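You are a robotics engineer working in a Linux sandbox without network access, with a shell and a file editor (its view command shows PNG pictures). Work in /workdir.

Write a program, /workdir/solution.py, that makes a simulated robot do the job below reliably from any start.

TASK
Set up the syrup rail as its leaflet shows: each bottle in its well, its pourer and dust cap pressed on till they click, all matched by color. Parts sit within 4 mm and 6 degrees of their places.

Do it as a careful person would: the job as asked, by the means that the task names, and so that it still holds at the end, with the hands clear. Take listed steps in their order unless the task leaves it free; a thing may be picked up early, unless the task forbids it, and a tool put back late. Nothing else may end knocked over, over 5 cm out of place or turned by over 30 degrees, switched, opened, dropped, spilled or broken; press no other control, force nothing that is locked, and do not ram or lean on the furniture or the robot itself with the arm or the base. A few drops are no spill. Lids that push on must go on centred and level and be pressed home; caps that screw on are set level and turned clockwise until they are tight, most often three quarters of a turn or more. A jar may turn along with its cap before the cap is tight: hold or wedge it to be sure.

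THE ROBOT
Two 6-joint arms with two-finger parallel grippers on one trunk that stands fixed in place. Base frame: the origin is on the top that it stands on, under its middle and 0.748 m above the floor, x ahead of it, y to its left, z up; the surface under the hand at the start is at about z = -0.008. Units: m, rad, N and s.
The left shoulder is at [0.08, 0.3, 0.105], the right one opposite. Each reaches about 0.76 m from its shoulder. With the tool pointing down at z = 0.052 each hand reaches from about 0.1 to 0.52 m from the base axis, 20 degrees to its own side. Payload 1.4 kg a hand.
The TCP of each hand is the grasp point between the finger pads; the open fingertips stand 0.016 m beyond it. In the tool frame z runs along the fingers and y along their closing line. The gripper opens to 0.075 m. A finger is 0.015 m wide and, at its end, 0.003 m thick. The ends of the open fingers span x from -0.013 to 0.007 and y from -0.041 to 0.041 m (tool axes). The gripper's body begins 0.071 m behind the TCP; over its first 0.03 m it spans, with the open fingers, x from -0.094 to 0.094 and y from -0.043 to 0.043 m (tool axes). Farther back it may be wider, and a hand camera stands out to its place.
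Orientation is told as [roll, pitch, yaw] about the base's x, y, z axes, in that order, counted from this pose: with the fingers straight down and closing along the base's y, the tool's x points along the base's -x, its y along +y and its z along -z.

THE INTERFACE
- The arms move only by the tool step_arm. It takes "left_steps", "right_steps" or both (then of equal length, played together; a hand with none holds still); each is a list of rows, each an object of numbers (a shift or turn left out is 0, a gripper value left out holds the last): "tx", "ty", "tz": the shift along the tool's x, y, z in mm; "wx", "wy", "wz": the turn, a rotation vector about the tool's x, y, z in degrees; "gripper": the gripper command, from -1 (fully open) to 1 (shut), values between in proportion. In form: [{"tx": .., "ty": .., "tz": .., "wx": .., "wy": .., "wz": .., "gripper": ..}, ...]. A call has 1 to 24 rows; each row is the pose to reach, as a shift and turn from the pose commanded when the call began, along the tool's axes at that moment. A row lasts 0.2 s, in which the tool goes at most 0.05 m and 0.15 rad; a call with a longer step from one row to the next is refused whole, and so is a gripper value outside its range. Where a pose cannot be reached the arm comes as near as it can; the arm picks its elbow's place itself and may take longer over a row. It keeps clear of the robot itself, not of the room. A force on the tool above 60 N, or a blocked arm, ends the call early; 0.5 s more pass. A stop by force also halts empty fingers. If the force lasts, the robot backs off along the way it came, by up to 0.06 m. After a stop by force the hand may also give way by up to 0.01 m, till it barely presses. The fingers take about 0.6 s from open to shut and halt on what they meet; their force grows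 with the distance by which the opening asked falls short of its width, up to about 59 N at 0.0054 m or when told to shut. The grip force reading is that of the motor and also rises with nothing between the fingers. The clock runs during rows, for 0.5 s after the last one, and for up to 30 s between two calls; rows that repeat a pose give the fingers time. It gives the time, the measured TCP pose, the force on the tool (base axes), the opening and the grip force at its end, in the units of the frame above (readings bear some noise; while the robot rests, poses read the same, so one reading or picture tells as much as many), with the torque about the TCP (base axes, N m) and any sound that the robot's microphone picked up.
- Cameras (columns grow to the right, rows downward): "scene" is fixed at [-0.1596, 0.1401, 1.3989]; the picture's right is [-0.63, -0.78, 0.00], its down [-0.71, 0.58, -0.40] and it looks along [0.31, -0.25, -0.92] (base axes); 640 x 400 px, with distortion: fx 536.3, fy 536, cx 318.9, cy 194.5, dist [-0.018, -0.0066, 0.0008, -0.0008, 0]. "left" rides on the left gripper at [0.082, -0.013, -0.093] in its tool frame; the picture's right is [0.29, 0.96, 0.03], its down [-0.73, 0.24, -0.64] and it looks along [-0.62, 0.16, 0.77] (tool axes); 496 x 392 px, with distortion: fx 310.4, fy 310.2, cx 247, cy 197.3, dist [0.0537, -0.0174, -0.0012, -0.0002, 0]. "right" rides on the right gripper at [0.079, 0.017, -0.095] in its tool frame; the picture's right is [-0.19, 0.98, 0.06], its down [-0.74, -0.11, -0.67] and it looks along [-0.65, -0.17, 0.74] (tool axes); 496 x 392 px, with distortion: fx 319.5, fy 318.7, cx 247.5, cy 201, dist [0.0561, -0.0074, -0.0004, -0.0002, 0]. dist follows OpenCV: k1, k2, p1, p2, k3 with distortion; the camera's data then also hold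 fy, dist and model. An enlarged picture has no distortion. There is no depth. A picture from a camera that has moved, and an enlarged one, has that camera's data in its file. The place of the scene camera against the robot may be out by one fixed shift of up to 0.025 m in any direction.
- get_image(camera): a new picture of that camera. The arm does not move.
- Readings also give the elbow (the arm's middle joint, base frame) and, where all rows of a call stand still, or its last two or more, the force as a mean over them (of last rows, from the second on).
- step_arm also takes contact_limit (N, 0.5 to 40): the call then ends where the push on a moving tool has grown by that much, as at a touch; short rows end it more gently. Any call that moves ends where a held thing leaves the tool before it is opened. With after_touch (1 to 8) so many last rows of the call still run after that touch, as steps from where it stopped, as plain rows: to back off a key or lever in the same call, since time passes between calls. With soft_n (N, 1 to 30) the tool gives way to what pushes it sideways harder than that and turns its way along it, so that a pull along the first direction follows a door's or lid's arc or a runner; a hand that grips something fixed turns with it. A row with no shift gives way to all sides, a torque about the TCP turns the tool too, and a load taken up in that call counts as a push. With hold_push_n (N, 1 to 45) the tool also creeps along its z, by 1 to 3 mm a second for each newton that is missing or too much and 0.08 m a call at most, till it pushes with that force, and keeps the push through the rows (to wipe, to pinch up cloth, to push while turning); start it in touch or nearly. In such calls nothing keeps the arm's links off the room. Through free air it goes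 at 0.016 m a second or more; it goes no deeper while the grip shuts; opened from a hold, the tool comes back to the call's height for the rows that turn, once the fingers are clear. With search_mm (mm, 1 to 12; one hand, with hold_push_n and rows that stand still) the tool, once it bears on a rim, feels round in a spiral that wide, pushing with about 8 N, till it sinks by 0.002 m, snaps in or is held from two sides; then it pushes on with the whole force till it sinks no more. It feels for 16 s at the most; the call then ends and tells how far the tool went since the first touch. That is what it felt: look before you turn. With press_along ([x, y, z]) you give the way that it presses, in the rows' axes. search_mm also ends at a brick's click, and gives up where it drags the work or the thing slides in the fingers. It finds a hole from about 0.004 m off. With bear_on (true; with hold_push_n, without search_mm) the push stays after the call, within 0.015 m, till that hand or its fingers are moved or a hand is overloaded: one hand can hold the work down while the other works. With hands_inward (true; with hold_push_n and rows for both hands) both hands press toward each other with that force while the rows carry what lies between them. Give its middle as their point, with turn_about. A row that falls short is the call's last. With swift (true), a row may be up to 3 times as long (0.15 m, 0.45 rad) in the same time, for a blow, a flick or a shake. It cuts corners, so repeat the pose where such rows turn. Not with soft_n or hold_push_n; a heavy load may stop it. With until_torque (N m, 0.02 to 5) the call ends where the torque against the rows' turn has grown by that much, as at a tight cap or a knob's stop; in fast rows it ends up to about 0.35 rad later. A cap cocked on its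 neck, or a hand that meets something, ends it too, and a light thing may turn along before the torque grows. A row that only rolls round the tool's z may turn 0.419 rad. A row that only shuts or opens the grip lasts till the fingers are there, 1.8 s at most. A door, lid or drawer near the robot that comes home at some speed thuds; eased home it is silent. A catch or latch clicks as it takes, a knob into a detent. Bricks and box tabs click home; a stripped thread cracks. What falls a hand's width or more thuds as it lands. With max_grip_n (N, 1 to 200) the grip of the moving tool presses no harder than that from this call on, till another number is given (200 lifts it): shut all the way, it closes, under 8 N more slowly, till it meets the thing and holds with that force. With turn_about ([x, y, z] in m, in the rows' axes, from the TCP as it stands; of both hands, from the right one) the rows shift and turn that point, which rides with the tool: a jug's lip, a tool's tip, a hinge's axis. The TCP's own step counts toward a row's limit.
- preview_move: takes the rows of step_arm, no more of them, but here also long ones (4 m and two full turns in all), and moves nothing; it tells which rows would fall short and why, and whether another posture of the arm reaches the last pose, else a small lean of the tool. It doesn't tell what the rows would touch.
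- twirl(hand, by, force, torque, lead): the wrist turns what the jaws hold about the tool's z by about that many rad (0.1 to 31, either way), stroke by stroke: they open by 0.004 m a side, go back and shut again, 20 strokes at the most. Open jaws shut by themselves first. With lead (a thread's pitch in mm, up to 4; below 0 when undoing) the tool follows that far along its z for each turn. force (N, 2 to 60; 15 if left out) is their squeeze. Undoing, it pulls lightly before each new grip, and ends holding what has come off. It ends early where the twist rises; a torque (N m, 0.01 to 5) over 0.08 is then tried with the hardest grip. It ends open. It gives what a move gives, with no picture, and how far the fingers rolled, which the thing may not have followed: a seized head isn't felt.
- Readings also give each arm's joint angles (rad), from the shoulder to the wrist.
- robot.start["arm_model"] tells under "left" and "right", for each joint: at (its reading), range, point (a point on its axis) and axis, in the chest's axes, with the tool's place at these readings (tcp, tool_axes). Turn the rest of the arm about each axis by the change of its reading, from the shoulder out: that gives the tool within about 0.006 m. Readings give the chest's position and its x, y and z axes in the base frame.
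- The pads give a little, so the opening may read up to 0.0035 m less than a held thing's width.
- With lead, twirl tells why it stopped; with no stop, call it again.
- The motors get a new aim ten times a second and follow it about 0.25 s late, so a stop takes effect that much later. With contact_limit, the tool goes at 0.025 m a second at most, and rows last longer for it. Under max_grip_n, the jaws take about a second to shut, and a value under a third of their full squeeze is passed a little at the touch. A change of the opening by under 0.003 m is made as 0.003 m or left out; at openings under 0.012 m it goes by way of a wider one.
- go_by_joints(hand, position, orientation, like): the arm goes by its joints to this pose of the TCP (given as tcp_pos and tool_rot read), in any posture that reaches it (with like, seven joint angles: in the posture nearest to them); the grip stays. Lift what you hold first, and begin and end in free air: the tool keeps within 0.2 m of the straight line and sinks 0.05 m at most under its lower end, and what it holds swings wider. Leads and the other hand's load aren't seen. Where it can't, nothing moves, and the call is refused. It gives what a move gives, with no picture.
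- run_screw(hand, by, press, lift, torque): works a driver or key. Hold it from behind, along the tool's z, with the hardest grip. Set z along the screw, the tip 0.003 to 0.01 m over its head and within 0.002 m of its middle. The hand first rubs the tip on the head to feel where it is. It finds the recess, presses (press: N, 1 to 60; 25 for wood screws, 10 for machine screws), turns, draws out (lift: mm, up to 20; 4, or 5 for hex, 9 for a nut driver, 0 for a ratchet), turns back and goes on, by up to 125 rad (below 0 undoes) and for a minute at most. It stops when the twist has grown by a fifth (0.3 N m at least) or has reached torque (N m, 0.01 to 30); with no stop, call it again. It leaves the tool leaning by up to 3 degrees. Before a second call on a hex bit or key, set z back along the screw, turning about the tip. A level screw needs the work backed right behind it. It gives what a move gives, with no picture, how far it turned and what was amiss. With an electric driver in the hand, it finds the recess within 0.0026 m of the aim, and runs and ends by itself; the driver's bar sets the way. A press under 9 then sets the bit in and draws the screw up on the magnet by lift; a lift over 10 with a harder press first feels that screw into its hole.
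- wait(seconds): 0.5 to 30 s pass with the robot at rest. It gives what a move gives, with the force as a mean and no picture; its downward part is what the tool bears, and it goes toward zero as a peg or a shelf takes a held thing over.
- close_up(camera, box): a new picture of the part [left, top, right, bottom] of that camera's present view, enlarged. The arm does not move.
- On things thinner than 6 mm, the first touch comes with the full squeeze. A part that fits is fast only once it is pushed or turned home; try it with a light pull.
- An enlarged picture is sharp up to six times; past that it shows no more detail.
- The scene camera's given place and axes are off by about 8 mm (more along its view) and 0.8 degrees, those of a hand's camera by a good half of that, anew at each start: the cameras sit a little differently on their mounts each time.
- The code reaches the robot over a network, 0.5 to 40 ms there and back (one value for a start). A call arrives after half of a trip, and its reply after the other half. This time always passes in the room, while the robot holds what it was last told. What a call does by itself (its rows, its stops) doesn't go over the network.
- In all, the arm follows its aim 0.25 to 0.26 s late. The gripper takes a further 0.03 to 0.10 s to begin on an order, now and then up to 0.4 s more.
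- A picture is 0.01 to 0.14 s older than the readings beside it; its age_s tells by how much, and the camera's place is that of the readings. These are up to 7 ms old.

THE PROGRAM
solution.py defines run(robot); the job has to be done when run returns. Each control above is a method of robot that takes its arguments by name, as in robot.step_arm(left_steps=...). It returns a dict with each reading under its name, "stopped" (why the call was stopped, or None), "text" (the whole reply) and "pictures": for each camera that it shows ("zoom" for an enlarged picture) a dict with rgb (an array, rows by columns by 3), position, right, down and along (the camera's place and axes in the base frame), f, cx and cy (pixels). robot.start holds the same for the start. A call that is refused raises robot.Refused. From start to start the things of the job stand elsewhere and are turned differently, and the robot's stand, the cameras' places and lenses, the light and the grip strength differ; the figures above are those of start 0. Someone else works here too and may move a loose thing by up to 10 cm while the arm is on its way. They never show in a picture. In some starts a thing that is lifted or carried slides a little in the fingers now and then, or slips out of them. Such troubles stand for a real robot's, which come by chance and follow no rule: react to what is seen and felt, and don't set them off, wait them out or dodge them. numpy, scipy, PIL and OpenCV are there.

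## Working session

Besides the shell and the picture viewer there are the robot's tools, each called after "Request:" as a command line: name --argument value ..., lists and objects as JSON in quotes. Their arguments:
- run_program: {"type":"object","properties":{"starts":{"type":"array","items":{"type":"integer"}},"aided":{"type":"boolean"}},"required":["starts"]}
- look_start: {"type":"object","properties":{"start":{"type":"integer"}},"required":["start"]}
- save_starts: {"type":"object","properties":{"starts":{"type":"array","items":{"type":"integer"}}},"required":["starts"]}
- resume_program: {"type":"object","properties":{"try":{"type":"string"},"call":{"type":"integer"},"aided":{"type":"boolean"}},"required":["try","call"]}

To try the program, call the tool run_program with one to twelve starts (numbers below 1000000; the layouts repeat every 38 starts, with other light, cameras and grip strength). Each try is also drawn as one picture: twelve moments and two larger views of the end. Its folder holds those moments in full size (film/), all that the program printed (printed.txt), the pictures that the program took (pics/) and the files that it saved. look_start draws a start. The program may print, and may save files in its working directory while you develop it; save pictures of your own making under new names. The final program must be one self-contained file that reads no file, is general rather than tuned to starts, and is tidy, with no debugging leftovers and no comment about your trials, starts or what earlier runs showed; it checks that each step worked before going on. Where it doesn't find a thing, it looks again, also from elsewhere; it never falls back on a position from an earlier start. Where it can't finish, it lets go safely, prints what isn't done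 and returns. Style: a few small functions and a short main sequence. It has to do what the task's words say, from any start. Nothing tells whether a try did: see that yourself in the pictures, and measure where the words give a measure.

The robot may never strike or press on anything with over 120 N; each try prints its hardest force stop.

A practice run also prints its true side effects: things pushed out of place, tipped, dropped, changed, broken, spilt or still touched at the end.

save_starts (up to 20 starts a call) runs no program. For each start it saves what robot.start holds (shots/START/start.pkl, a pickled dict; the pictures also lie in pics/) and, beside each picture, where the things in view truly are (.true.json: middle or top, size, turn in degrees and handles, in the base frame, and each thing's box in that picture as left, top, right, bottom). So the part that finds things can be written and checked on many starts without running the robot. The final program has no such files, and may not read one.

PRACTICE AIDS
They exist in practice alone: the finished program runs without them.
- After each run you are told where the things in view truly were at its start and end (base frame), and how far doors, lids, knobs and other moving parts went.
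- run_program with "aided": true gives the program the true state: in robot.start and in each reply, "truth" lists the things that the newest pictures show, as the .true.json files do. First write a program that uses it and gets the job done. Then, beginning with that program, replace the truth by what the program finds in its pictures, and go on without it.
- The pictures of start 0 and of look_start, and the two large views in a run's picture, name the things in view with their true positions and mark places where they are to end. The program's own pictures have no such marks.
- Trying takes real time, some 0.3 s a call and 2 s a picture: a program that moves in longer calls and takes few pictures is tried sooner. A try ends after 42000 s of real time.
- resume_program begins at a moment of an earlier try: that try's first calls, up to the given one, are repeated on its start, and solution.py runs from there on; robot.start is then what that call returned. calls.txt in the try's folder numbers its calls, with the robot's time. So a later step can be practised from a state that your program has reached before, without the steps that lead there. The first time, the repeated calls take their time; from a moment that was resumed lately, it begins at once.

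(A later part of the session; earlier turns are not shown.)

```bash
cd /workdir && cat src/room.py src/plan.py
```

```text
# ---------------------------------------------------------------- the room as far as it is known

LEAFLET_LEAN = 0.54
# Height above the rail's foot of each part's lower end when it is home, and of the opening that it enters.
SEAT = {"bottle": 0.012, "pourer": 0.1283, "cap": 0.1693}
MOUTH = {"bottle": 0.045, "pourer": 0.147, "cap": 0.195}


class Room:
    """The arms, and where the things stand. Until it has been looked over, all that lies low counts as filled."""

    def __init__(self, robot):
        self.table, self.surveyed, self.bare, self.worktop = 0.0, False, None, None
        self.leaflet = Hull([[x, y, z] for y in (-0.55, 0.55) for x, z in ((0.39, 0), (0.54, 0.26), (0.95, 0.26), (0.95, 0))])
        self.things, self.heaps, self.doubted, self.order = {}, [], [], None
        # Parts, as (kind, colour), that were let go in their seats, that are taken to be there now, and that are home.
        self.entered, self.placed, self.done = set(), set(), set()
        self.arms = {name: Arm(robot, name, self) for name in SIDE}

    def fixtures(self):
        """The robot's post and feet, the leaflet and the cloth."""
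        feet = [Solid(np.eye(4), [0.06, y, 0], [0.04, 0.1, 0.022]) for y in (-0.3, 0.3)] + [Solid(np.eye(4), [0, 0, 0], [0.055, 0.04])]
        return feet + [rod(np.zeros(3), np.array([-0.1, 0, 0.6]), 0.06), self.leaflet] + self.heaps

    def solids(self, arm, skip=()):
        solids = [Solid(np.eye(4), [0, 0, self.table - 1.003], [3, 3, 1])] + self.fixtures()
        if not self.surveyed and "unknown" not in skip:
            solids.append(Solid(np.eye(4), [0.6, 0, 0], [0.52, 1.5, 0.15 if len(self.done) <= len(COLOURS) else 0.2]))
        others = [a for a in self.arms.values() if a is not arm] + [t for name, t in self.things.items() if name not in skip]
        return solids + [solid for other in others for solid in other.solids()]

    def rail_block(self):
        return Hull([self.things["rail"].point(z, x, y) for x in (-0.15, 0.15) for y in (-0.046, 0.046) for z in (-0.01, 0.045)])

    def seat(self, kind, colour):
        """A part as it is to stand in the rail."""
        rail = self.things["rail"]
        return Body(kind, colour, pose(rail.T[:3, :3], rail.point(SEAT[kind], WELLS[self.order.index(colour)][0] / 1000)), rail.size)

    def put(self, thing):
        """Note where a thing is; what stands in the rail goes with it."""
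        self.things[thing.name] = thing
        if thing.kind == "rail":
            for kind, colour in self.placed:
                self.put(self.seat(kind, colour))

    def work_with(self, arm):
        """Have any other arm out of the way."""
        for other in self.arms.values():
            if other is not arm and np.abs(other.q - PARK).max() > 0.15:
                other.go(PARK)

    def level(self, thing):
        """Take the table's height from a thing that was just seen resting on it or on the board."""
        foot = thing.T[:3, 3] if thing.kind == "rail" else thing.lowest()
        board = self.things.get("board")
        on_board = board and (np.abs(carry(np.linalg.inv(board.T), foot[None])[0, :2]) < np.array([0.12, 0.1]) * board.size).all()
        table = foot[2] - (0.008 * board.size if on_board else 0)
        if abs(table - self.things["rail"].T[2, 3]) < 0.018:
            self.table = table
            if board:
                board.T[2, 3] = table - 0.002


def tour(arm, postures):
    """Pictures from all postures that can be reached, nearest first."""
    pictures, postures = [], list(postures)
    while postures:
        try:
            arm.go(postures.pop(int(np.argmin([np.abs(q - arm.q).max() for q in postures]))))
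        except Trouble:
            continue
        arm.rest(0.8)
        pictures.append(arm.look(margin=0.005))
    arm.go(PARK)
    return pictures


def raise_arms(room):
    for arm in room.arms.values():
        lifted = shifted(arm.T @ twist([0, 0, 0, 0, -0.3, 0]), [-0.01, 0, 0.09])
        arm.play(arm.paced(np.linspace(arm.q, arm.solve(lifted)[0], 20), 0.15), 0.0)
    for arm in room.arms.values():
        arm.go(PARK)


def leaflet_views(arm, sheet, count):
    """Pictures of the leaflet from postures that differ as much as they can."""
    q, ways, _ = map(np.concatenate, zip(*(arm.viewpoints(sheet[None, :3, 3], 0.22, 0.55) for _ in range(3))))
    q = q[np.argsort(-unit(ways) @ sheet[:3, 2])[:max(count, (unit(ways) @ sheet[:3, 2] > 0.6).sum())]]
    chosen = [0]
    while len(chosen) < count:
        chosen.append(np.argmax(np.linalg.norm((q[:, None] - q[chosen]) * [1, 1, 1, 1, 1, 0.5], axis=-1).min(1)))
    return tour(arm, q[chosen])


def learn_arms(room):
    """Find the leaflet, calibrate both arms on its print, and note the space that it takes."""
    sheet_at = lambda y: frame([0.54, y, 0.12], [-np.cos(LEAFLET_LEAN), 0, np.sin(LEAFLET_LEAN)], [0, -1, 0])
    pictures = [p for arm in room.arms.values() for p in leaflet_views(arm, sheet_at(0.12 * SIDE[arm.name]), 3)]
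    for count in (13, 8, 8):
        features = [print_features(p, sheet_at(0.15 * SIDE[p.hand])) for p in pictures]
        places = np.concatenate([[[0, 0, 0.1]]] + [f[2] for f in features if f])
        sheet = sheet_at(np.median(places[(places[:, 2] > 0.04) & (places[:, 2] < 0.26), 1]))
        log("leaflet y", sheet[1, 3])
        pictures += [p for arm in room.arms.values() for p in leaflet_views(arm, sheet, count)]
        try:
            printed = calibrate(pictures, sheet, room.arms)
        except Trouble:
            continue
        normal = np.linalg.svd(printed - printed.mean(0), full_matrices=False)[2][2]
        stand = frame(printed.mean(0), UP, normal * np.sign(normal[0]))
        low, high = np.percentile(carry(np.linalg.inv(stand), printed), [0.2, 99.8], axis=0)
        foot, top, lean = -stand[2, 3] - 0.01, high[2] + 0.018, np.tan(np.arcsin(abs(normal[2])))
        outline = ((foot * lean, foot), (top * lean, top), (top * lean + 0.035, foot))
        room.leaflet = Hull(carry(stand, np.array([[x, y, z] for y in (low[1] - 0.016, high[1] + 0.016) for x, z in outline])))
        return
    raise Trouble("the arms could not be calibrated on the leaflet")


def sweep(room):
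    """Pictures that show each place within reach a few times."""
    pictures = []
    cells = GROUND[::20, ::20].reshape(-1, 3) + (room.table + 0.02) * UP
    for arm in room.arms.values():
        arm.set_grip(0.075)
        reach = np.linalg.norm(cells - [0.06, 0.3 * SIDE[arm.name], 0], axis=1)
        own = cells[(cells[:, 1] * SIDE[arm.name] > -0.1) & (cells[:, 0] > -0.02) & (reach > 0.09) & (reach < 0.6)]
        q = np.concatenate([arm.viewpoints(cell[None], 0.3, 0.45)[0][:40] for cell in RANDOM.permutation(own)[:12]])
        eyes = (chain(arm.name, q)[0] @ arm.mount)[:, None, :3, 3]
        shown = arm.sees(q, own) & arm.sees(q, own + 0.06 * UP) & np.array([~room.leaflet.hides(eye[0], own) for eye in eyes])
        shown &= (np.linalg.norm(eyes - own, axis=-1) < 0.55) & (unit(eyes - own)[..., 2] > 0.55)
        need, chosen = np.ones(len(own)), []
        for _ in range(10):
            chosen.append(np.argmax(shown @ need))
            need[shown[chosen[-1]]] *= 0.35
            shown[np.linalg.norm(eyes[:, 0] - eyes[chosen[-1], 0], axis=1) < 0.04] = False
        pictures += tour(arm, q[chosen])
    return [picture.without(room.leaflet) for picture in pictures]


def flank_views(room):
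    """Pictures of both flanks of the rail, as square as the cameras can get."""
    rail, pictures = room.things["rail"], []
    for arm in room.arms.values():
        postures = []
        for side in (-1, 1):
            points = np.array([rail.point(0.03, x / 1000, 0.045 * side) for x, _ in WELLS])
            q, ways, share = arm.viewpoints(points, 0.25, 0.45, skip=("unknown", "rail"))
            postures.append(q[np.argmax(share * np.minimum(unit(ways) @ rail.T[:3, 1] * side, 0.6))])
        pictures += tour(arm, postures)
    return pictures


def loose_parts(room, pictures, colour):
    """The parts of one colour that the pictures show outside the rail."""
    rail = room.things["rail"]
    pictures = [picture.without(room.rail_block()) for picture in pictures]
    placed, parts = [room.seat(kind, colour) for kind in BAND if (kind, colour) in room.placed], []
    for kinds in (["bottle"], ["pourer", "cap"]):
        kinds = [kind for kind in kinds if (kind, colour) not in room.placed]
        doubted = [part for part in room.doubted if part.colour == colour and part.kind in kinds]
        parts += find_parts(pictures, kinds, colour, room.table, rail.size, placed + parts + doubted)
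    return parts


def find_rail(room, pictures):
    """Note the rail and the order of its colours; later on it is known by the bottles that stand in it, too."""
    known = room.things.get("rail")
    rail, score = find_row("rail", pictures, room.table, known.size if known else 1.0)
    log("rail", score, rail and (rail.T[:3, 3], rail.size))
    bottles = [bottle for kind, colour in room.placed if kind == "bottle"
               for bottle in find_parts(pictures, [kind], colour, room.table, known.size) if bottle.upright]
    if len(bottles) < 2 and score < 0.3 - 0.1 * len(bottles):
        raise Trouble("the rail was not found")
    if not known:
        room.put(rail)
        room.table = rail.T[2, 3]
        room.order = read_labels(rail, pictures) or read_labels(rail, pictures + flank_views(room))
        if not room.order:
            del room.things["rail"]
            raise Trouble("the rail's labels could not be read")
    elif bottles:
        x = np.array([WELLS[room.order.index(bottle.colour)][0] for bottle in bottles]) * known.size / 1000
        feet = np.array([bottle.point(0.064) for bottle in bottles]) * [1, 1, 0] + known.T[2, 3] * UP
        along = unit((x - x.mean()) @ feet if len(x) > 1 else rail.T[:3, 0] * x[0] * ((feet[0] - rail.T[:3, 3]) @ rail.T[:3, 0]))
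        room.put(known.at(frame(feet.mean(0) - x.mean() * along, UP, along)))
    else:
        room.put(known.at(frame(rail.T[:3, 3], UP, rail.T[:3, 0] * (rail.T[:3, 0] @ known.T[:3, 0]))))


def survey(room):
    """Look the table over, again if anything is missing, and note the rail, the board, the loose parts and the cloth."""
    room.surveyed, room.placed, pictures = False, set(room.done), []
    for sweeps_left in (2, 1, 0):
        pictures += sweep(room)
        DEBUG["sweep"] = pictures
        try:
            find_rail(room, pictures)
        except Trouble:
            if sweeps_left:
                continue
            raise
        parts = [part for colour in COLOURS for part in loose_parts(room, pictures, colour)]
        log("found", *[f"{p.colour[0]}{p.kind[0]}{p.score:.2f}" for p in parts])
        room.doubted = []
        loose = {(part.kind, part.colour) for part in parts}
        if len(loose | room.entered) == len(BAND) * len(COLOURS):
            break
    room.placed = room.entered - loose
    rail = room.things["rail"]
    board, score = find_row("board", pictures, rail.T[2, 3], rail.size)
    room.things, room.table = {}, rail.T[2, 3]
    for thing in [rail] + [board] * int(score > 0.2) + parts:
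        room.put(thing)
    room.heaps = find_heaps(pictures, room.table, [t for t in room.things.values() if t.colour == "green"])
    room.bare, room.surveyed = clutter(pictures, room.table), True
    spots = [thing.T[:2, 3] for thing in room.things.values()] + [(0.06, -0.3), (0.06, 0.3)]
    room.worktop = room.worktop or Hull([[x, y, z] for x, y in spots for z in (-1, 1)])


# ---------------------------------------------------------------- choosing grips

# Where the pads take a part: height on it, its width there, depth of its axis behind the fingertips, how bad that is,
# whether it will do for seating the part, the room beside each open finger, and the angle by which closing turns the part.
PLAY = 0.006
Hold = namedtuple("Hold", "height width depth cost seats play slant", defaults=(True, PLAY, 0.0))
HOLDS = {"bottle": [Hold(0.076, 0.048, 0.017, 0.0), Hold(0.084, 0.048, 0.010, 0.6), Hold(0.060, 0.048, 0.014, 0.4),
                    Hold(0.125, 0.025, 0.008, 2.0), Hold(0.025, 0.048, 0.012, 2.0, False)],
         "pourer": [Hold(0.0285, 0.028, 0.009, 0.0), Hold(0.0270, 0.028, 0.005, 1.2), Hold(0.035, 0.028, 0.009, 1.0),
                    Hold(0.054, 0.0066, 0.005, 1.0, False), Hold(0.008, 0.017, 0.004, 1.0, False)],
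         "cap": [Hold(0.018, 0.0144, 0.0055, 0.0), Hold(0.018, 0.0144, 0.004, 1.0), Hold(0.018, 0.0144, 0.0045, 1.5, True, 0.003),
                 Hold(0.008, 0.0144, 0.004, 1.5, False)]}
SLANTED = {kind: [hold._replace(cost=hold.cost + 4, seats=False, slant=slant) for hold in holds for slant in (-0.5, 0.5)
                  if hold.width < 0.026 and hold.play == PLAY] for kind, holds in HOLDS.items()}
STAND_OFF = {"bottle": 0.06, "pourer": 0.045, "cap": 0.035}
# A ring of the board is as wide as the collar of the pourer in it, so the fingertips keep above this height.
ABOVE_RING = 0.0218
# Angles between the fingers and the part's way down; above 0 the hand's camera is on the part's lower side.
TILTS = np.radians(np.arange(-130, 141, 5))
TURNS = twist(np.outer(np.radians(np.arange(0, 360, 10)), [0, 0, 0, 0, 0, 1]))
HARDEST = 52.0
Move = namedtuple("Move", "cost arm hold start end goal")


def opening(part, hold):
    return (hold.width * part.size + 0.012 * abs(hold.slant)) / np.cos(hold.slant) + 2 * hold.play


def back_off(T, by):
    return shifted(T, -by * T[..., :3, 2])


def grips(part, hold):
    """The part's pose in the tool's frame for each tilt, and whether it then stays clear of the palm and the camera."""
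    down = np.c_[np.sin(TILTS), 0 * TILTS, np.cos(TILTS)]
    pad = np.array([0.001, 0, 0.016]) - hold.depth * np.array([0.38, 0, 0.92])
    poses = flat(0, 0, 0, hold.slant) @ frame(pad + hold.height * part.size * down, -down, [0, 1, 0])
    balls = hand_balls(opening(part, hold), frame([0.08, 0, -0.094], [-0.64, 0, 0.76]))
    return poses, np.array([min((s.distance(balls[:, :3]) - balls[:, 3]).min() for s in part.at(T).solids()) > 0.004 for T in poses])


def reach(arm, part, held, fits, width, lift):
    """For each pose in the hand, the cost and the tool's pose of the best way to close in on a part and to lift it."""
    T = frame(part.T[:3, 3], part.T[:3, 2], [0.01, 0, 1]) @ TURNS @ np.linalg.inv(held)[:, None]
    back = -STAND_OFF[part.kind] * T[..., :3, 2]
    q, margin = arm.solve(shifted(T, np.stack([0 * back, 0.4 * back, back, 0 * back + lift * UP])))
    margin = margin.min(0)
    good = fits[:, None] & (margin > 0.04) & (np.ptp(q, axis=0).max(-1) < 0.7) & (np.abs(T[..., 2, 1]) < 0.55)
    gaps = np.full(q.shape[:3], -1.0)
    if good.any():
        gaps[:, good] = [arm.clearance(one[good], width, skip=(part.name,)) for one in q]
    cost = (((0.007 - gaps.min(0)) / 0.003).clip(0) ** 2 + ((0.02 - gaps[2:].min(0)) / 0.012).clip(0) ** 2 - 15 * gaps.min(0).clip(0, 0.02)
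            + ((0.2 - margin) / 0.12).clip(0) ** 2 + strain(q).max(0) + (T[..., 2, 1] / 0.3) ** 2 + 0.3)
    cost[gaps.min(0) < -0.005] = np.inf
    return cost.min(1), T[np.arange(len(held)), cost.argmin(1)]


def headroom(part, seated):
    """How far above its place a part is carried."""
    return (MOUTH[part.kind] - SEAT[part.kind]) * part.size + 0.018 if seated else 0.04


def options(room, part, holds, seated=False):
    """`reach` for each hold and arm, the nearer arm first; at the seat, the tilt has to suit aiming and pressing."""
    suits = ((TILTS - 0.25) / 1.2) ** 2 if part.kind == "bottle" else np.where(TILTS > 0.3, np.abs((TILTS - 0.75) / 0.55) ** 3, np.inf)
    found = {}
    for arm, hold in itertools.product(sorted(room.arms.values(), key=lambda arm: -SIDE[arm.name] * part.T[1, 3]), holds):
        held, fits = grips(part, hold)
        if part.kind == "pourer" and part.upright and not seated:
            tips = carry(np.linalg.inv(held), np.array([[x, 0, FINGER[0, 0]] for x in FINGER[0, 1:3]]))
            fits &= tips[..., 2].min(1) > ABOVE_RING * part.size
        cost, T = reach(arm, part, held, fits & (hold.seats or not seated), opening(part, hold), headroom(part, seated))
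        found[arm, hold] = cost + (suits if seated else 0), T
    return found


def best_move(starts, ends, goal):
    """The cheapest grip that suits both ends of a move."""
    ends = {(arm, *hold[:3]): end for (arm, hold), end in ends.items()}
    moves = []
    for (arm, hold), (cost, T) in starts.items():
        end_cost, end = ends[(arm, *hold[:3])]
        total = hold.cost + cost + end_cost
        i = total.argmin()
        moves.append(Move(total[i], arm, hold, T[i], end[i], goal))
    return min(moves, key=lambda move: move.cost)


def resting_places(room, part, arms, count):
    """The part set down on bare table, in places that these arms reach with ease, with its foot toward the last of them."""
    length = BAND[part.kind][2] * part.size
    spots, bare = GROUND[::5, ::5].reshape(-1, 3) + (room.table + 0.02) * UP, room.bare[::5, ::5].ravel()
    solids = room.fixtures() + [s for name, t in room.things.items() if name != part.name for s in t.solids()]
    space = np.min([bare] + [solid.distance(spots) for solid in solids], 0) - length / 2
    hemmed = sum(((0.15 - np.min([solid.distance(spots + 0.06 * UP) for solid in group], 0)) / 0.05).clip(0)
                 for group in ([room.leaflet], [solid for solid in solids if solid is not room.leaflet and solid.middle[2] > room.table + 0.04])) ** 2
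    ways = [np.array([0.06, 0.3 * SIDE[arm.name]]) - spots[:, :2] for arm in arms]
    cost = sum(((np.linalg.norm(way, axis=1) - 0.31) / 0.1) ** 2 for way in ways) + ((0.04 - space) / 0.015).clip(0) ** 2 + hemmed
    cost += ((0.15 - spots[:, 0]) / 0.04).clip(0) ** 2 + (room.worktop.distance(spots) / 0.03).clip(0) ** 2
    for n in range(count):
        i = np.argmin(cost + RANDOM.uniform(0, 1, len(cost)))
        cost += np.linalg.norm(spots - spots[i], axis=1) < 0.04
        yaw = np.arctan2(-ways[-1][i, 1], -ways[-1][i, 0]) + RANDOM.uniform(-1.5, 1.5)
        axis = UP if part.kind == "bottle" and n % 2 else np.array([np.cos(yaw), np.sin(yaw), 0])
        laid = part.at(frame(spots[i] - axis * length / 2, axis))
        tight = ((0.03 - space[i] - 0.3 * length * axis[2]) / 0.012).clip(0) ** 2
        yield laid.at(shifted(laid.T, (room.table - laid.lowest()[2]) * UP)), tight + 0.3 * hemmed[i]


def plan(room, part):
    """The next move of a part: to its seat, or else to a place where it can be taken better."""
    holds = HOLDS[part.kind]
    cheapest = lambda side: min(((cost.min() + hold.cost, arm) for (arm, hold), (cost, _) in side.items()), key=lambda pair: pair[0])
    starts, ends = options(room, part, holds), options(room, room.seat(part.kind, part.colour), holds, seated=True)
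    if cheapest(starts)[0] > 5 and not part.upright:
        starts.update(options(room, part, SLANTED[part.kind]))
    least, arms = zip(cheapest(starts), cheapest(ends))
    best = best_move(starts, ends, None)
    for n, (laid, tight) in enumerate(resting_places(room, part, arms, 30)):
        if best.cost <= sum(least) + 3.5 + 0.01 * n ** 2 - 1.5 * (best.goal is not None):
            break
        stop = options(room, laid, holds)
        first = best_move(starts, stop, laid)
        first = first._replace(cost=first.cost + min(best_move(stop, ends, None).cost, least[1] + 12) + tight + 1)
        best = min(best, first, key=lambda move: move.cost)
    return best


def firmest(arm, T):
    """The hardest push down from a pose, before the motors' aims lie too far ahead of the tool or in the arm itself."""
    q, forces = arm.solve(T)[0], np.arange(12.0, HARDEST + 1)
    aims = q - np.outer(forces, jacobian(arm.name, q)[2] / STIFFNESS)
    steps = np.linalg.inv(T) @ chain(arm.name, aims)[0]
    aims -= arm.zero_error
    good = (np.linalg.norm(steps[:, :3, 3], axis=1) < 0.195) & (Rot.from_matrix(steps[:, :3, :3]).magnitude() < 0.64)
    good &= ((aims > Q_LOW) & (aims < Q_HIGH)).all(1) & (arm.own_clearance(aims, hand_balls(0.03, arm.mount)[:-3]) > 0)
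    return forces[np.argmin(np.r_[good[1:], False])]


def plan_press(room, part):
    """The grip that can press hardest on a part which stands in its seat."""
    moves = [Move(cost + hold.cost + (HARDEST - firmest(arm, T)) / 3, arm, hold, T, T, None)
             for arm in room.arms.values() for hold in HOLDS[part.kind] if hold.seats
             for cost, T in zip(*reach(arm, part, *grips(part, hold), opening(part, hold), 0.0)) if cost < np.inf]
    return min(moves, key=lambda move: move.cost, default=Move(np.inf, *[None] * 5))


def choose(room, planner, part):
    """The best move that the robot agrees to."""
    for _ in range(8):
        move = planner(room, part)
        if move.cost == np.inf:
            break
        room.work_with(move.arm)
        if all(move.arm.allows(back_off(T, by)) for T in (move.start, move.end) for by in (0, STAND_OFF[part.kind])):
            log_move(move, part)
            return move
        log("not allowed", move.arm.shunned[-1])
    raise Trouble(f"the {part.name} cannot be reached")


def placing(arm, goal, seated):
    """The cost and the tool's pose of the best way to have the held part at a goal."""
    cost, T = reach(arm, goal, arm.held.T[None], np.array([True]), arm.width + 2 * PLAY + 0.002, headroom(goal, seated))
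    return cost[0], T[0]
```

```bash
cd /workdir && cat src/shapes.py src/calib.py
```

```text
# ---------------------------------------------------------------- shapes, and fitting them to pictures

ROOM, TINT, HOLE, BLACK, STEEL, GLASS, LIP, WOOD = range(8)
COLOURS = ("green", "red", "yellow", "blue")


def lathe(*rows, at=((0, 0),)):
    """Cone bands (x, y, z0, r0, z1, r1, material) from rows (z, radius, material up to there) in mm."""
    rows = [(z + 0.005 * i, *rest) for i, (z, *rest) in enumerate(rows)]
    return np.array([[x, y, *a[:2], *b[:2], 1000 * b[2]] for x, y in at for a, b in zip(rows, rows[1:])]) / 1000


WELLS = [(x, 0) for x in (-105, -35, 35, 105)]
RINGS = [(x, 50) for x in (-87, -29, 29, 87)]
PEGS = [(x, -50) for x in (-87, -29, 29, 87)]
PLATE = np.concatenate([np.linspace([0.12 * x, 0.1 * y, 0.008], [-0.12 * y, 0.1 * x, 0.008], 50, endpoint=False)
                        for x, y in ((1, 1), (-1, 1), (-1, -1), (1, -1))])
SHAPES = {
    "bottle": lathe((0, 0), (0, 22, GLASS), (3, 24, GLASS), (40, 24.25, GLASS), (88, 24.25, TINT), (92, 24, GLASS), (102, 21, GLASS),
                    (113, 12.5, GLASS), (135, 12.5, GLASS), (135, 9.5, GLASS), (112, 9, GLASS)),
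    "pourer": lathe((0, 0), (0, 7, BLACK), (2.6, 8.5, BLACK), (19.2, 8.5, BLACK), (19.2, 13, TINT), (20.2, 14, TINT), (30.2, 14, TINT),
                    (31.2, 13, TINT), (31.3, 5.8, TINT), (41, 5.8, STEEL), (41, 3.4, STEEL), (65, 3.2, STEEL), (66.9, 2.3, STEEL),
                    (66.9, 0, STEEL)),
    "cap": lathe((26, 0), (26, 3.6, HOLE), (0.8, 3.9, HOLE), (0, 4.7, TINT), (0, 7.17, TINT), (26.6, 7.17, TINT), (30, 6.55, TINT),
                 (31.9, 4.2, TINT), (31.9, 0, TINT)),
    "rail": lathe((45, 34), (45, 24.6, WOOD), (12, 24.6, BLACK), (12, 0, LIP), at=WELLS),
    "board": np.r_[lathe((8, 14), (28, 14, HOLE), (28, 8.8, WOOD), (8, 8.8, BLACK), (8, 0, BLACK), at=RINGS),
                   lathe((8, 3.3), (17, 3.3, HOLE), (17, 0, WOOD), at=PEGS)],
}
# The same things for keeping clear of them: middle and half sizes of cylinders and boxes, in mm.
BULK = {
    "bottle": [((0, 0, 53), (24, 53)), ((0, 0, 120), (13, 15))],
    "pourer": [((0, 0, 10), (8.6, 10)), ((0, 0, 25), (14, 6)), ((0, 0, 49), (4.5, 18))],
    "cap": [((0, 0, 16), (7.2, 16))],
    "rail": [((0, 0, 22), (145, 42, 23))],
    "board": [((0, 0, 4), (120, 100, 4))] + [((*at, 18), (14, 10)) for at in RINGS] + [((*at, 12), (3.3, 5)) for at in PEGS],
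}


def tint(rgb, colour):
    """How strongly pixels show one of the four colours, from 0 to 1."""
    r, g, b = np.moveaxis(np.asarray(rgb, np.float32), -1, 0)
    if colour == "yellow":
        return (2.4 * (np.minimum(g, 0.8 * r) - 1.3 * b) / (r + 200)).clip(0)
    main, rest, gain = {"red": (r, 1.6 * g, 1.5), "green": (g, 1.05 * np.maximum(r, b), 2.3),
                        "blue": (b, 1.1 * np.maximum(r, g), 2.2)}[colour]
    return (gain * (main - rest) / (main + 100)).clip(0)


def likeness(rgb, colour):
    """How much pixels look like each material."""
    light, dyed = np.log(rgb.max(-1) + 15) / 2, tint(rgb, colour or "red")
    pale = np.log(rgb.min(-1) + 15) - light
    cool = 0.6 * (1 + np.tanh(6 * np.log((rgb[..., 1] + 15) / (rgb[..., 0] + 15)) + 0.5)) * (1 - 4 * dyed).clip(0)
    return np.stack([0 * light, 1.5 * dyed, -light, -light, 0.3 * cool, cool, pale, 0 * light])


class Body:
    """A thing of known shape with its pose and its size factor."""

    def __init__(self, kind, colour, T, size):
        self.kind, self.colour, self.T, self.size = kind, colour, T, size

    @property
    def name(self):
        return f"{self.colour} {self.kind}" if self.colour else self.kind

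    @property
    def upright(self):
        return self.T[2, 2] > 0.9

    def at(self, T):
        return Body(self.kind, self.colour, T, self.size)

    def swollen(self):
        """A part made larger about its middle, to cover it in spite of small errors."""
        return Body(self.kind, self.colour, pose(self.T[:3, :3], self.point(-0.25 * SHAPES[self.kind][:, 4].max())), 1.5 * self.size)

    def point(self, z, x=0.0, y=0.0):
        return self.T[:3, :3] @ [x, y, z] * self.size + self.T[:3, 3]

    def span(self, low, high):
        """A few points round a part between two heights."""
        radius = max(half[0] for _, half in BULK[self.kind]) / 1000
        return np.array([self.point(z, x * radius, y * radius) for z in np.linspace(low, high, 3)
                         for x, y in ((1, 0), (0, 1), (-1, 0), (0, -1))])

    def solids(self):
        return [Solid(self.T, np.array(middle) * self.size / 1000, np.array(half) * self.size / 1000) for middle, half in BULK[self.kind]]

    def balls(self):
        """Balls (x, y, z, radius) that fill a part."""
        return np.array([[*self.point((middle[2] + z) / 1000), r * self.size / 1000] for middle, (r, half) in BULK[self.kind]
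                         for z in np.linspace(-1, 1, 4) * max(half - 0.8 * r, 0)])

    def lowest(self):
        """The point on which a part rests."""
        _, _, z, r = SHAPES[self.kind].T[:4]
        rim = self.T[:3, 3] + self.size * (z[:, None] * self.T[:3, 2] + r[:, None] * frame(UP, self.T[:3, 2], -UP)[:3, 0])
        return rim[rim[:, 2].argmin()]

    def hits(self, eye, rays):
        """Distance to the surface that each ray meets first, and its material."""
        x, y, z0, r0, z1, r1, material = SHAPES[self.kind].T
        ox, oy, oz = (eye - self.T[:3, 3]) @ self.T[:3, :3] / self.size
        dx, dy, dz = (rays @ self.T[:3, :3]).T[..., None]
        slope = (r1 - r0) / (z1 - z0)
        r = r0 + slope * (oz - z0)
        a, b = dx ** 2 + dy ** 2 - (slope * dz) ** 2, (ox - x) * dx + (oy - y) * dy - r * slope * dz
        square = b ** 2 - a * ((ox - x) ** 2 + (oy - y) ** 2 - r ** 2)
        far = (np.multiply.outer([-1, 1], np.sqrt(np.abs(square))) - b) / a
        far = np.where((square > 0) & (far > 0) & ((oz + far * dz - z0) * (oz + far * dz - z1) <= 0), far, np.inf).min(0)
        return far.min(1) * self.size, np.where(np.isfinite(far.min(1)), material[far.argmin(1)], ROOM).astype(int)

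    def hides(self, eye, points):
        return self.hits(eye, unit(points - eye))[0] < np.linalg.norm(points - eye, axis=1)

    def contour(self, eye):
        """Points on the edges that an eye sees, their normals, and the materials behind and ahead of them."""
        local_eye = (eye - self.T[:3, 3]) @ self.T[:3, :3] / self.size
        spacing = {"cap": 0.001, "pourer": 0.0014}.get(self.kind, 0.003)
        outline = PLATE if self.kind == "board" else PLATE[:0]
        points, tangents = [outline], [outline - np.roll(outline, 1, 0)]
        for x, y, z0, r0, z1, r1, material in SHAPES[self.kind]:
            turn = np.linspace(0, 2 * np.pi, int(2 * np.pi * r1 / spacing), endpoint=False)
            points.append(np.c_[x + r1 * np.cos(turn), y + r1 * np.sin(turn), z1 + 0 * turn])
            tangents.append(np.c_[-np.sin(turn), np.cos(turn), 0 * turn])
            ex, ey, ez = local_eye - [x, y, z0]
            grazing = (r0 + ez * (r1 - r0) / (z1 - z0)) / np.hypot(ex, ey)
            count = round(np.hypot(z1 - z0, r1 - r0) / spacing)
            for turn in np.arctan2(ey, ex) + np.arccos(grazing) * np.array([-1, 1]) if abs(grazing) < 1 and count else []:
                a, b = (np.array([x + r * np.cos(turn), y + r * np.sin(turn), z]) for z, r in ((z0, r0), (z1, r1)))
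                points.append(a + (np.arange(count)[:, None] + 0.5) / count * (b - a))
                tangents.append(np.tile(b - a, (count, 1)))
        points = carry(self.T, np.concatenate(points) * self.size)
        normals = unit(np.cross(points - eye, np.concatenate(tangents) @ self.T[:3, :3].T))
        sides = np.array([self.hits(eye, unit(points + step * normals - eye))[1] for step in (-4e-5, 4e-5)])
        real = (sides[0] != sides[1]) & ((self.kind != "rail") | (sides.min(0) != ROOM))
        real[:len(outline)] = True
        return points[real], normals[real], sides[:, real]


def in_sight(picture, points, others=()):
    """Which points are inside the picture and hidden neither by the camera's own hand nor by other bodies."""
    eye = picture.T[:3, 3]
    pixels = picture.pixels(points)
    seen = ((pixels > 3) & (pixels < np.array(picture.rgb.shape[1::-1]) - 4)).all(1)
    for block in [*picture.blocks, *others]:
        seen &= ~block.hides(eye, points)
    return seen


def sight_mask(picture, places):
    """The same as a mask for a fine grid of places (n, m, 3), with a margin."""
    coarse = places[2::5, 2::5]
    seen = in_sight(picture, coarse.reshape(-1, 3)).reshape(coarse.shape[:2])
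    return cv2.resize(cv2.erode(seen.astype(np.uint8), np.ones((3, 3))), places.shape[1::-1])


def profiles(body, picture, reach, others=()):
    """Contour points, their normals, steps along those, and at each step how sharp an edge is and how like the right one."""
    points, normals, sides = body.contour(picture.T[:3, 3])
    seen = in_sight(picture, points, others)
    pixel = np.linalg.norm(points - picture.T[:3, 3], axis=1).mean() / picture.f
    points, normals, sides = points[seen], normals[seen], sides[:, seen]
    step = max(reach / 10, 0.7 * pixel)
    steps = np.arange(-13, 14) * step
    along = unit(np.cross(normals, points - picture.T[:3, 3]))
    lines = points[:, None] + steps[:, None] * normals[:, None]
    rgb = np.mean([sample(picture.rgb, picture.pixels(lines + shift * step * along[:, None])) if seen.any() else lines
                   for shift in (-1.5, 0, 1.5)], 0)
    rise = lambda v: (v[:, 4:] + v[:, 3:-1] - v[:, 1:-3] - v[:, :-4]) / 2
    like, each = likeness(rgb, body.colour), np.arange(len(points))
    sharp = np.linalg.norm(rise(rgb), axis=-1)
    plain = np.isin(sides, (ROOM, STEEL, WOOD)).all(0)[:, None]
    clear = np.where(plain, sharp / 300, np.sqrt(rise(like[sides[1], each] - like[sides[0], each]).clip(0) * sharp / 200))
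    return points, normals, steps[2:-2], sharp, clear


def edges(body, picture, reach, others=()):
    """Contour points, their normals, how far along those the picture shows the edge, and how clearly (0 to 1)."""
    points, normals, steps, sharp, clear = profiles(body, picture, reach, others)
    each = np.arange(len(points))
    best = 1 + (clear * np.exp(-0.5 * (steps / reach) ** 2))[:, 1:-1].argmax(1)
    best = (best + np.argmax([sharp[each, best + k] for k in (-1, 0, 1)], 0) - 1).clip(1, 21)
    before, top, after = (sharp[each, best + k] for k in (-1, 0, 1))
    between = ((after - before) / np.maximum(4 * top - 2 * before - 2 * after, 1e-6)).clip(-1, 1)
    return points, normals, steps[best] + between * (steps[1] - steps[0]), np.tanh(clear[each, best] / 0.15) ** 2


def slide(body, pictures, reach, others=()):
    """The body shifted to where its outline as a whole meets the most edges."""
    shifts = np.array(list(itertools.product(np.linspace(-reach, reach, 21), repeat=3)))
    met = -0.06 * (shifts ** 2).sum(1) / reach ** 2
    for picture in pictures:
        _, normals, steps, _, clear = profiles(body, picture, reach, others)
        index = np.rint((shifts @ normals.T - steps[0]) / (steps[1] - steps[0])).astype(int).clip(0, len(steps) - 1)
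        met += (np.tanh(clear / 0.1) ** 2)[np.arange(len(clear)), index].sum(1) / (len(clear) + 10)
    return body.at(shifted(body.T, shifts[np.argmax(met)]))


def fit(body, pictures, reaches, spread=(0.02, 0.02, 0.02, 0.5, 0.5, 0.5, 0), others=(), play=0.0015):
    """The body moved so that its edges lie on those in the pictures, and the share of edges that then do.

    `spread` tells how well its shift, turn (own axes) and size are known. All cameras but the last may be off by `play`."""
    scale = np.r_[spread, np.full(3 * len(pictures) - 3, play), 0, 0, 0]
    x = np.zeros(len(scale))
    moved = body.at(body.T)
    for reach in reaches:
        rows, misses, weights = [], [], []
        for i, picture in enumerate(pictures):
            own = slice(7 + 3 * i, 10 + 3 * i)
            seen = moved.at(shifted(moved.T, (x * scale)[own]))
            points, normals, miss, clear = edges(seen, picture, reach, others)
            arm = points - seen.T[:3, 3]
            J = np.zeros((len(points), len(x)))
            J[:, :7] = np.c_[normals @ body.T[:3, :3], np.cross(arm, normals) @ body.T[:3, :3], (arm * normals).sum(1)]
            J[:, own] = normals
            rows.append(J * scale), misses.append(miss), weights.append(clear)
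        J, miss, clear = np.concatenate(rows), np.concatenate(misses), np.concatenate(weights)
        change = np.zeros(len(x))
        for tolerance in reach * np.array([1, 0.5, 0.3, 0.25]):
            agreement = clear / (1 + ((miss - J @ change) / tolerance) ** 2) ** 2
            weighted = J.T * agreement / (0.5 * reach) ** 2
            change = np.linalg.solve(weighted @ J + np.eye(len(x)), weighted @ miss - x)
        x += change
        moved = Body(body.kind, body.colour, body.T @ twist((x * scale)[:6]), body.size * (1 + x[6] * scale[6]))
    moved.shifts = (x * scale)[7:].reshape(-1, 3)
    return moved, agreement.sum() / (len(agreement) + 10)


def locate(body, pictures, reach, turn=(0, 0, 0), others=()):
    """`fit` after a search up to `reach` away."""
    return fit(slide(body, pictures, reach, others), pictures, np.geomspace(0.22 * reach, 0.001, 4), [reach / 3] * 3 + [*turn, 0], others)


# ---------------------------------------------------------------- calibration on the leaflet's print

def print_features(picture, sheet):
    """SIFT features of the picture as seen square to the sheet: their pixels, descriptors and places on it."""
    u, v = np.meshgrid(np.arange(-0.36, 0.36, 0.0009), np.arange(-0.25, 0.25, 0.0009))
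    places = (sheet[:3, 3] + u[..., None] * sheet[:3, 0] + v[..., None] * sheet[:3, 1]).astype(np.float32)
    grey = sample(cv2.cvtColor(picture.rgb, cv2.COLOR_RGB2GRAY), picture.pixels(places))
    points, descriptors = cv2.SIFT_create(900, contrastThreshold=0.025).detectAndCompute(grey, sight_mask(picture, places))
    if len(points) < 30:
        return None
    places = sample(places, np.array([[p.pt for p in points]]))[0]
    return picture.pixels(places), descriptors, places


def common_points(a, b):
    """Pixels of the same spots of one plane in two sets of features, (n, 2, 2)."""
    likeness = unit(a[1]).astype(np.float32) @ unit(b[1]).astype(np.float32).T
    best = likeness.argmax(1)
    second, first = np.partition(likeness, -2, axis=1)[:, -2:].T
    clear = (1 - first < 0.6 * (1 - second)) & (likeness.argmax(0)[best] == np.arange(len(best)))
    pairs = np.stack([a[0][clear], b[0][best[clear]]], 1)
    if len(pairs) < 25:
        return pairs[:0]
    return pairs[cv2.findHomography(pairs[:, 0], pairs[:, 1], cv2.RANSAC, 0.8)[1].ravel() > 0]


def match_prints(pictures, sheet):
    """Picture numbers (n, 2) and viewing rays in camera axes (n, 2, 3) of spots seen twice."""
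    features = [print_features(p, sheet) for p in pictures]
    numbers, rays = [], []
    links = np.zeros(len(pictures))
    for i, j in RANDOM.permutation(list(itertools.combinations(range(len(pictures)), 2))):
        if features[i] and features[j] and min(links[i], links[j]) < 7:
            pairs = RANDOM.permutation(common_points(features[i], features[j]))[:30]
            if len(pairs) >= 22:
                links[[i, j]] += 1
                numbers += [(i, j)] * len(pairs)
                rays += list(np.stack([pictures[k].rays(pairs[:, n]) @ pictures[k].T[:3, :3] for n, k in enumerate((i, j))], 1))
    return np.array(numbers), np.array(rays), links > 1


def fingertips(pictures, mount):
    """Viewing rays (camera axes) of the two open fingertips: the ends of what stays dark in all pictures."""
    lightest = np.sort([cv2.cvtColor(p.rgb, cv2.COLOR_RGB2GRAY) for p in pictures], 0)[-5:-1].mean(0).astype(np.float32)
    T = pictures[0].T @ np.linalg.inv(mount)
    steps = np.arange(-60, 61) * 0.0002
    rays = []
    for side in (-1, 1):
        tip = TIP * [1, side, 1]
        across = frame(tip, tip - mount[:3, 3], UP)
        points = tip - steps[:, None, None] * across[:3, 0] + steps[:, None] * across[:3, 1]
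        patch = sample(lightest, pictures[0].pixels(carry(T, points)))
        dark = patch < (np.percentile(patch[-20:], 8) + np.median(patch[:40])) / 2
        labels = cv2.connectedComponents(dark.astype(np.uint8))[1]
        finger = labels == 1 + np.argmax(np.bincount(labels[-1], minlength=2)[1:])
        row = np.argmax(finger.sum(1) >= 6)
        column = np.average(np.arange(len(steps)), weights=finger[row:row + 6].sum(0) + 1e-9)
        end = tip - steps[row] * across[:3, 0] + np.interp(column, np.arange(len(steps)), steps) * across[:3, 1]
        rays.append(unit(end - mount[:3, 3]) @ mount[:3, :3])
    return np.array(rays)


TIP = np.array([0.0046, 0.0391, 0.016])
ARM_SPREAD = np.r_[0.02, 0.02, 0.02, 0.07, 0.07, 0.07, [0.003] * 3, [0.006] * 3, 0.4 * GIVE]


def calibrate(pictures, sheet, arms):
    """Fit each arm's joint errors and camera mount so that all pictures agree on the sheet's print; gives the printed spots."""
    numbers, rays, linked = match_prints(pictures, sheet)
    own = {name: [i for i, p in enumerate(pictures) if p.hand == name] for name in arms}
    if min(linked[i].sum() for i in own.values()) < 9:
        raise Trouble("the leaflet was seen too seldom")
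    tips = {name: fingertips([pictures[i] for i in own[name]], arms[name].told_mount) for name in arms}
    readings = {name: np.array([[pictures[i].reading, pictures[i].command] for i in own[name]]).swapaxes(0, 1) for name in arms}
    spread = np.r_[ARM_SPREAD, ARM_SPREAD, 0.1, 0.3, 0.3, np.full(6 * len(pictures), 0.0015)]

    def spots(x):
        cameras = np.zeros((len(pictures), 4, 4))
        tip_miss = []
        for (name, arm), y in zip(arms.items(), x[:30].reshape(2, 15)):
            arm.zero_error, arm.mount, arm.give = y[:6], arm.told_mount @ twist(y[6:12]), GIVE + y[12:]
            q = readings[name][0] + arm.error(*readings[name]) + x[33:].reshape(-1, 6)[own[name]]
            cameras[own[name]] = chain(name, q)[0] @ arm.mount
            tip_miss.append(np.cross(carry(np.linalg.inv(arm.mount), TIP * [[1, -1, 1], [1, 1, 1]]), tips[name]))
        plane = sheet @ twist([0, 0, *x[30:33], 0])
        local = (np.linalg.inv(plane) @ cameras)[numbers]
        way = np.einsum("nkij,nkj->nki", local[..., :3, :3], rays)
        far = -local[..., 2, 3:] / way[..., 2:]
        on_plane = local[..., :3, 3] + far * way
        gain = np.abs(way[..., 2:] / far).min(1) / 0.0008
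        return (on_plane[:, 0] - on_plane[:, 1])[:, :2] * gain, np.ravel(tip_miss) / 0.0005, carry(plane, on_plane.mean(1))

    def misfit(x):
        return np.concatenate([np.ravel(part) for part in spots(x * spread)[:2]])

    x = np.zeros(len(spread))
    for count, tolerance in [(33, t) for t in (300, 100, 30, 10, 10, 5, 5)] + [(len(x), t) for t in (5, 2)]:
        miss = misfit(x)
        J = np.array([misfit(x + step) - miss for step in 1e-3 * np.eye(len(x))[:count]]).T * 1e3
        change = np.zeros(count)
        for _ in range(3):
            weighted = J.T / (1 + ((miss + J @ change) / tolerance) ** 2)
            change = -np.linalg.solve(weighted @ J + np.eye(count), weighted @ miss + x[:count])
        x[:count] += change
    miss, _, printed = spots(x * spread)
    log("calibrated", np.median(np.abs(miss)), linked.sum(), len(pictures), [a.zero_error * 1000 for a in arms.values()])
    if np.median(np.abs(miss)) > 2:
        raise Trouble("the pictures of the leaflet do not agree")
    return printed[np.abs(miss).max(1) < 3]
```

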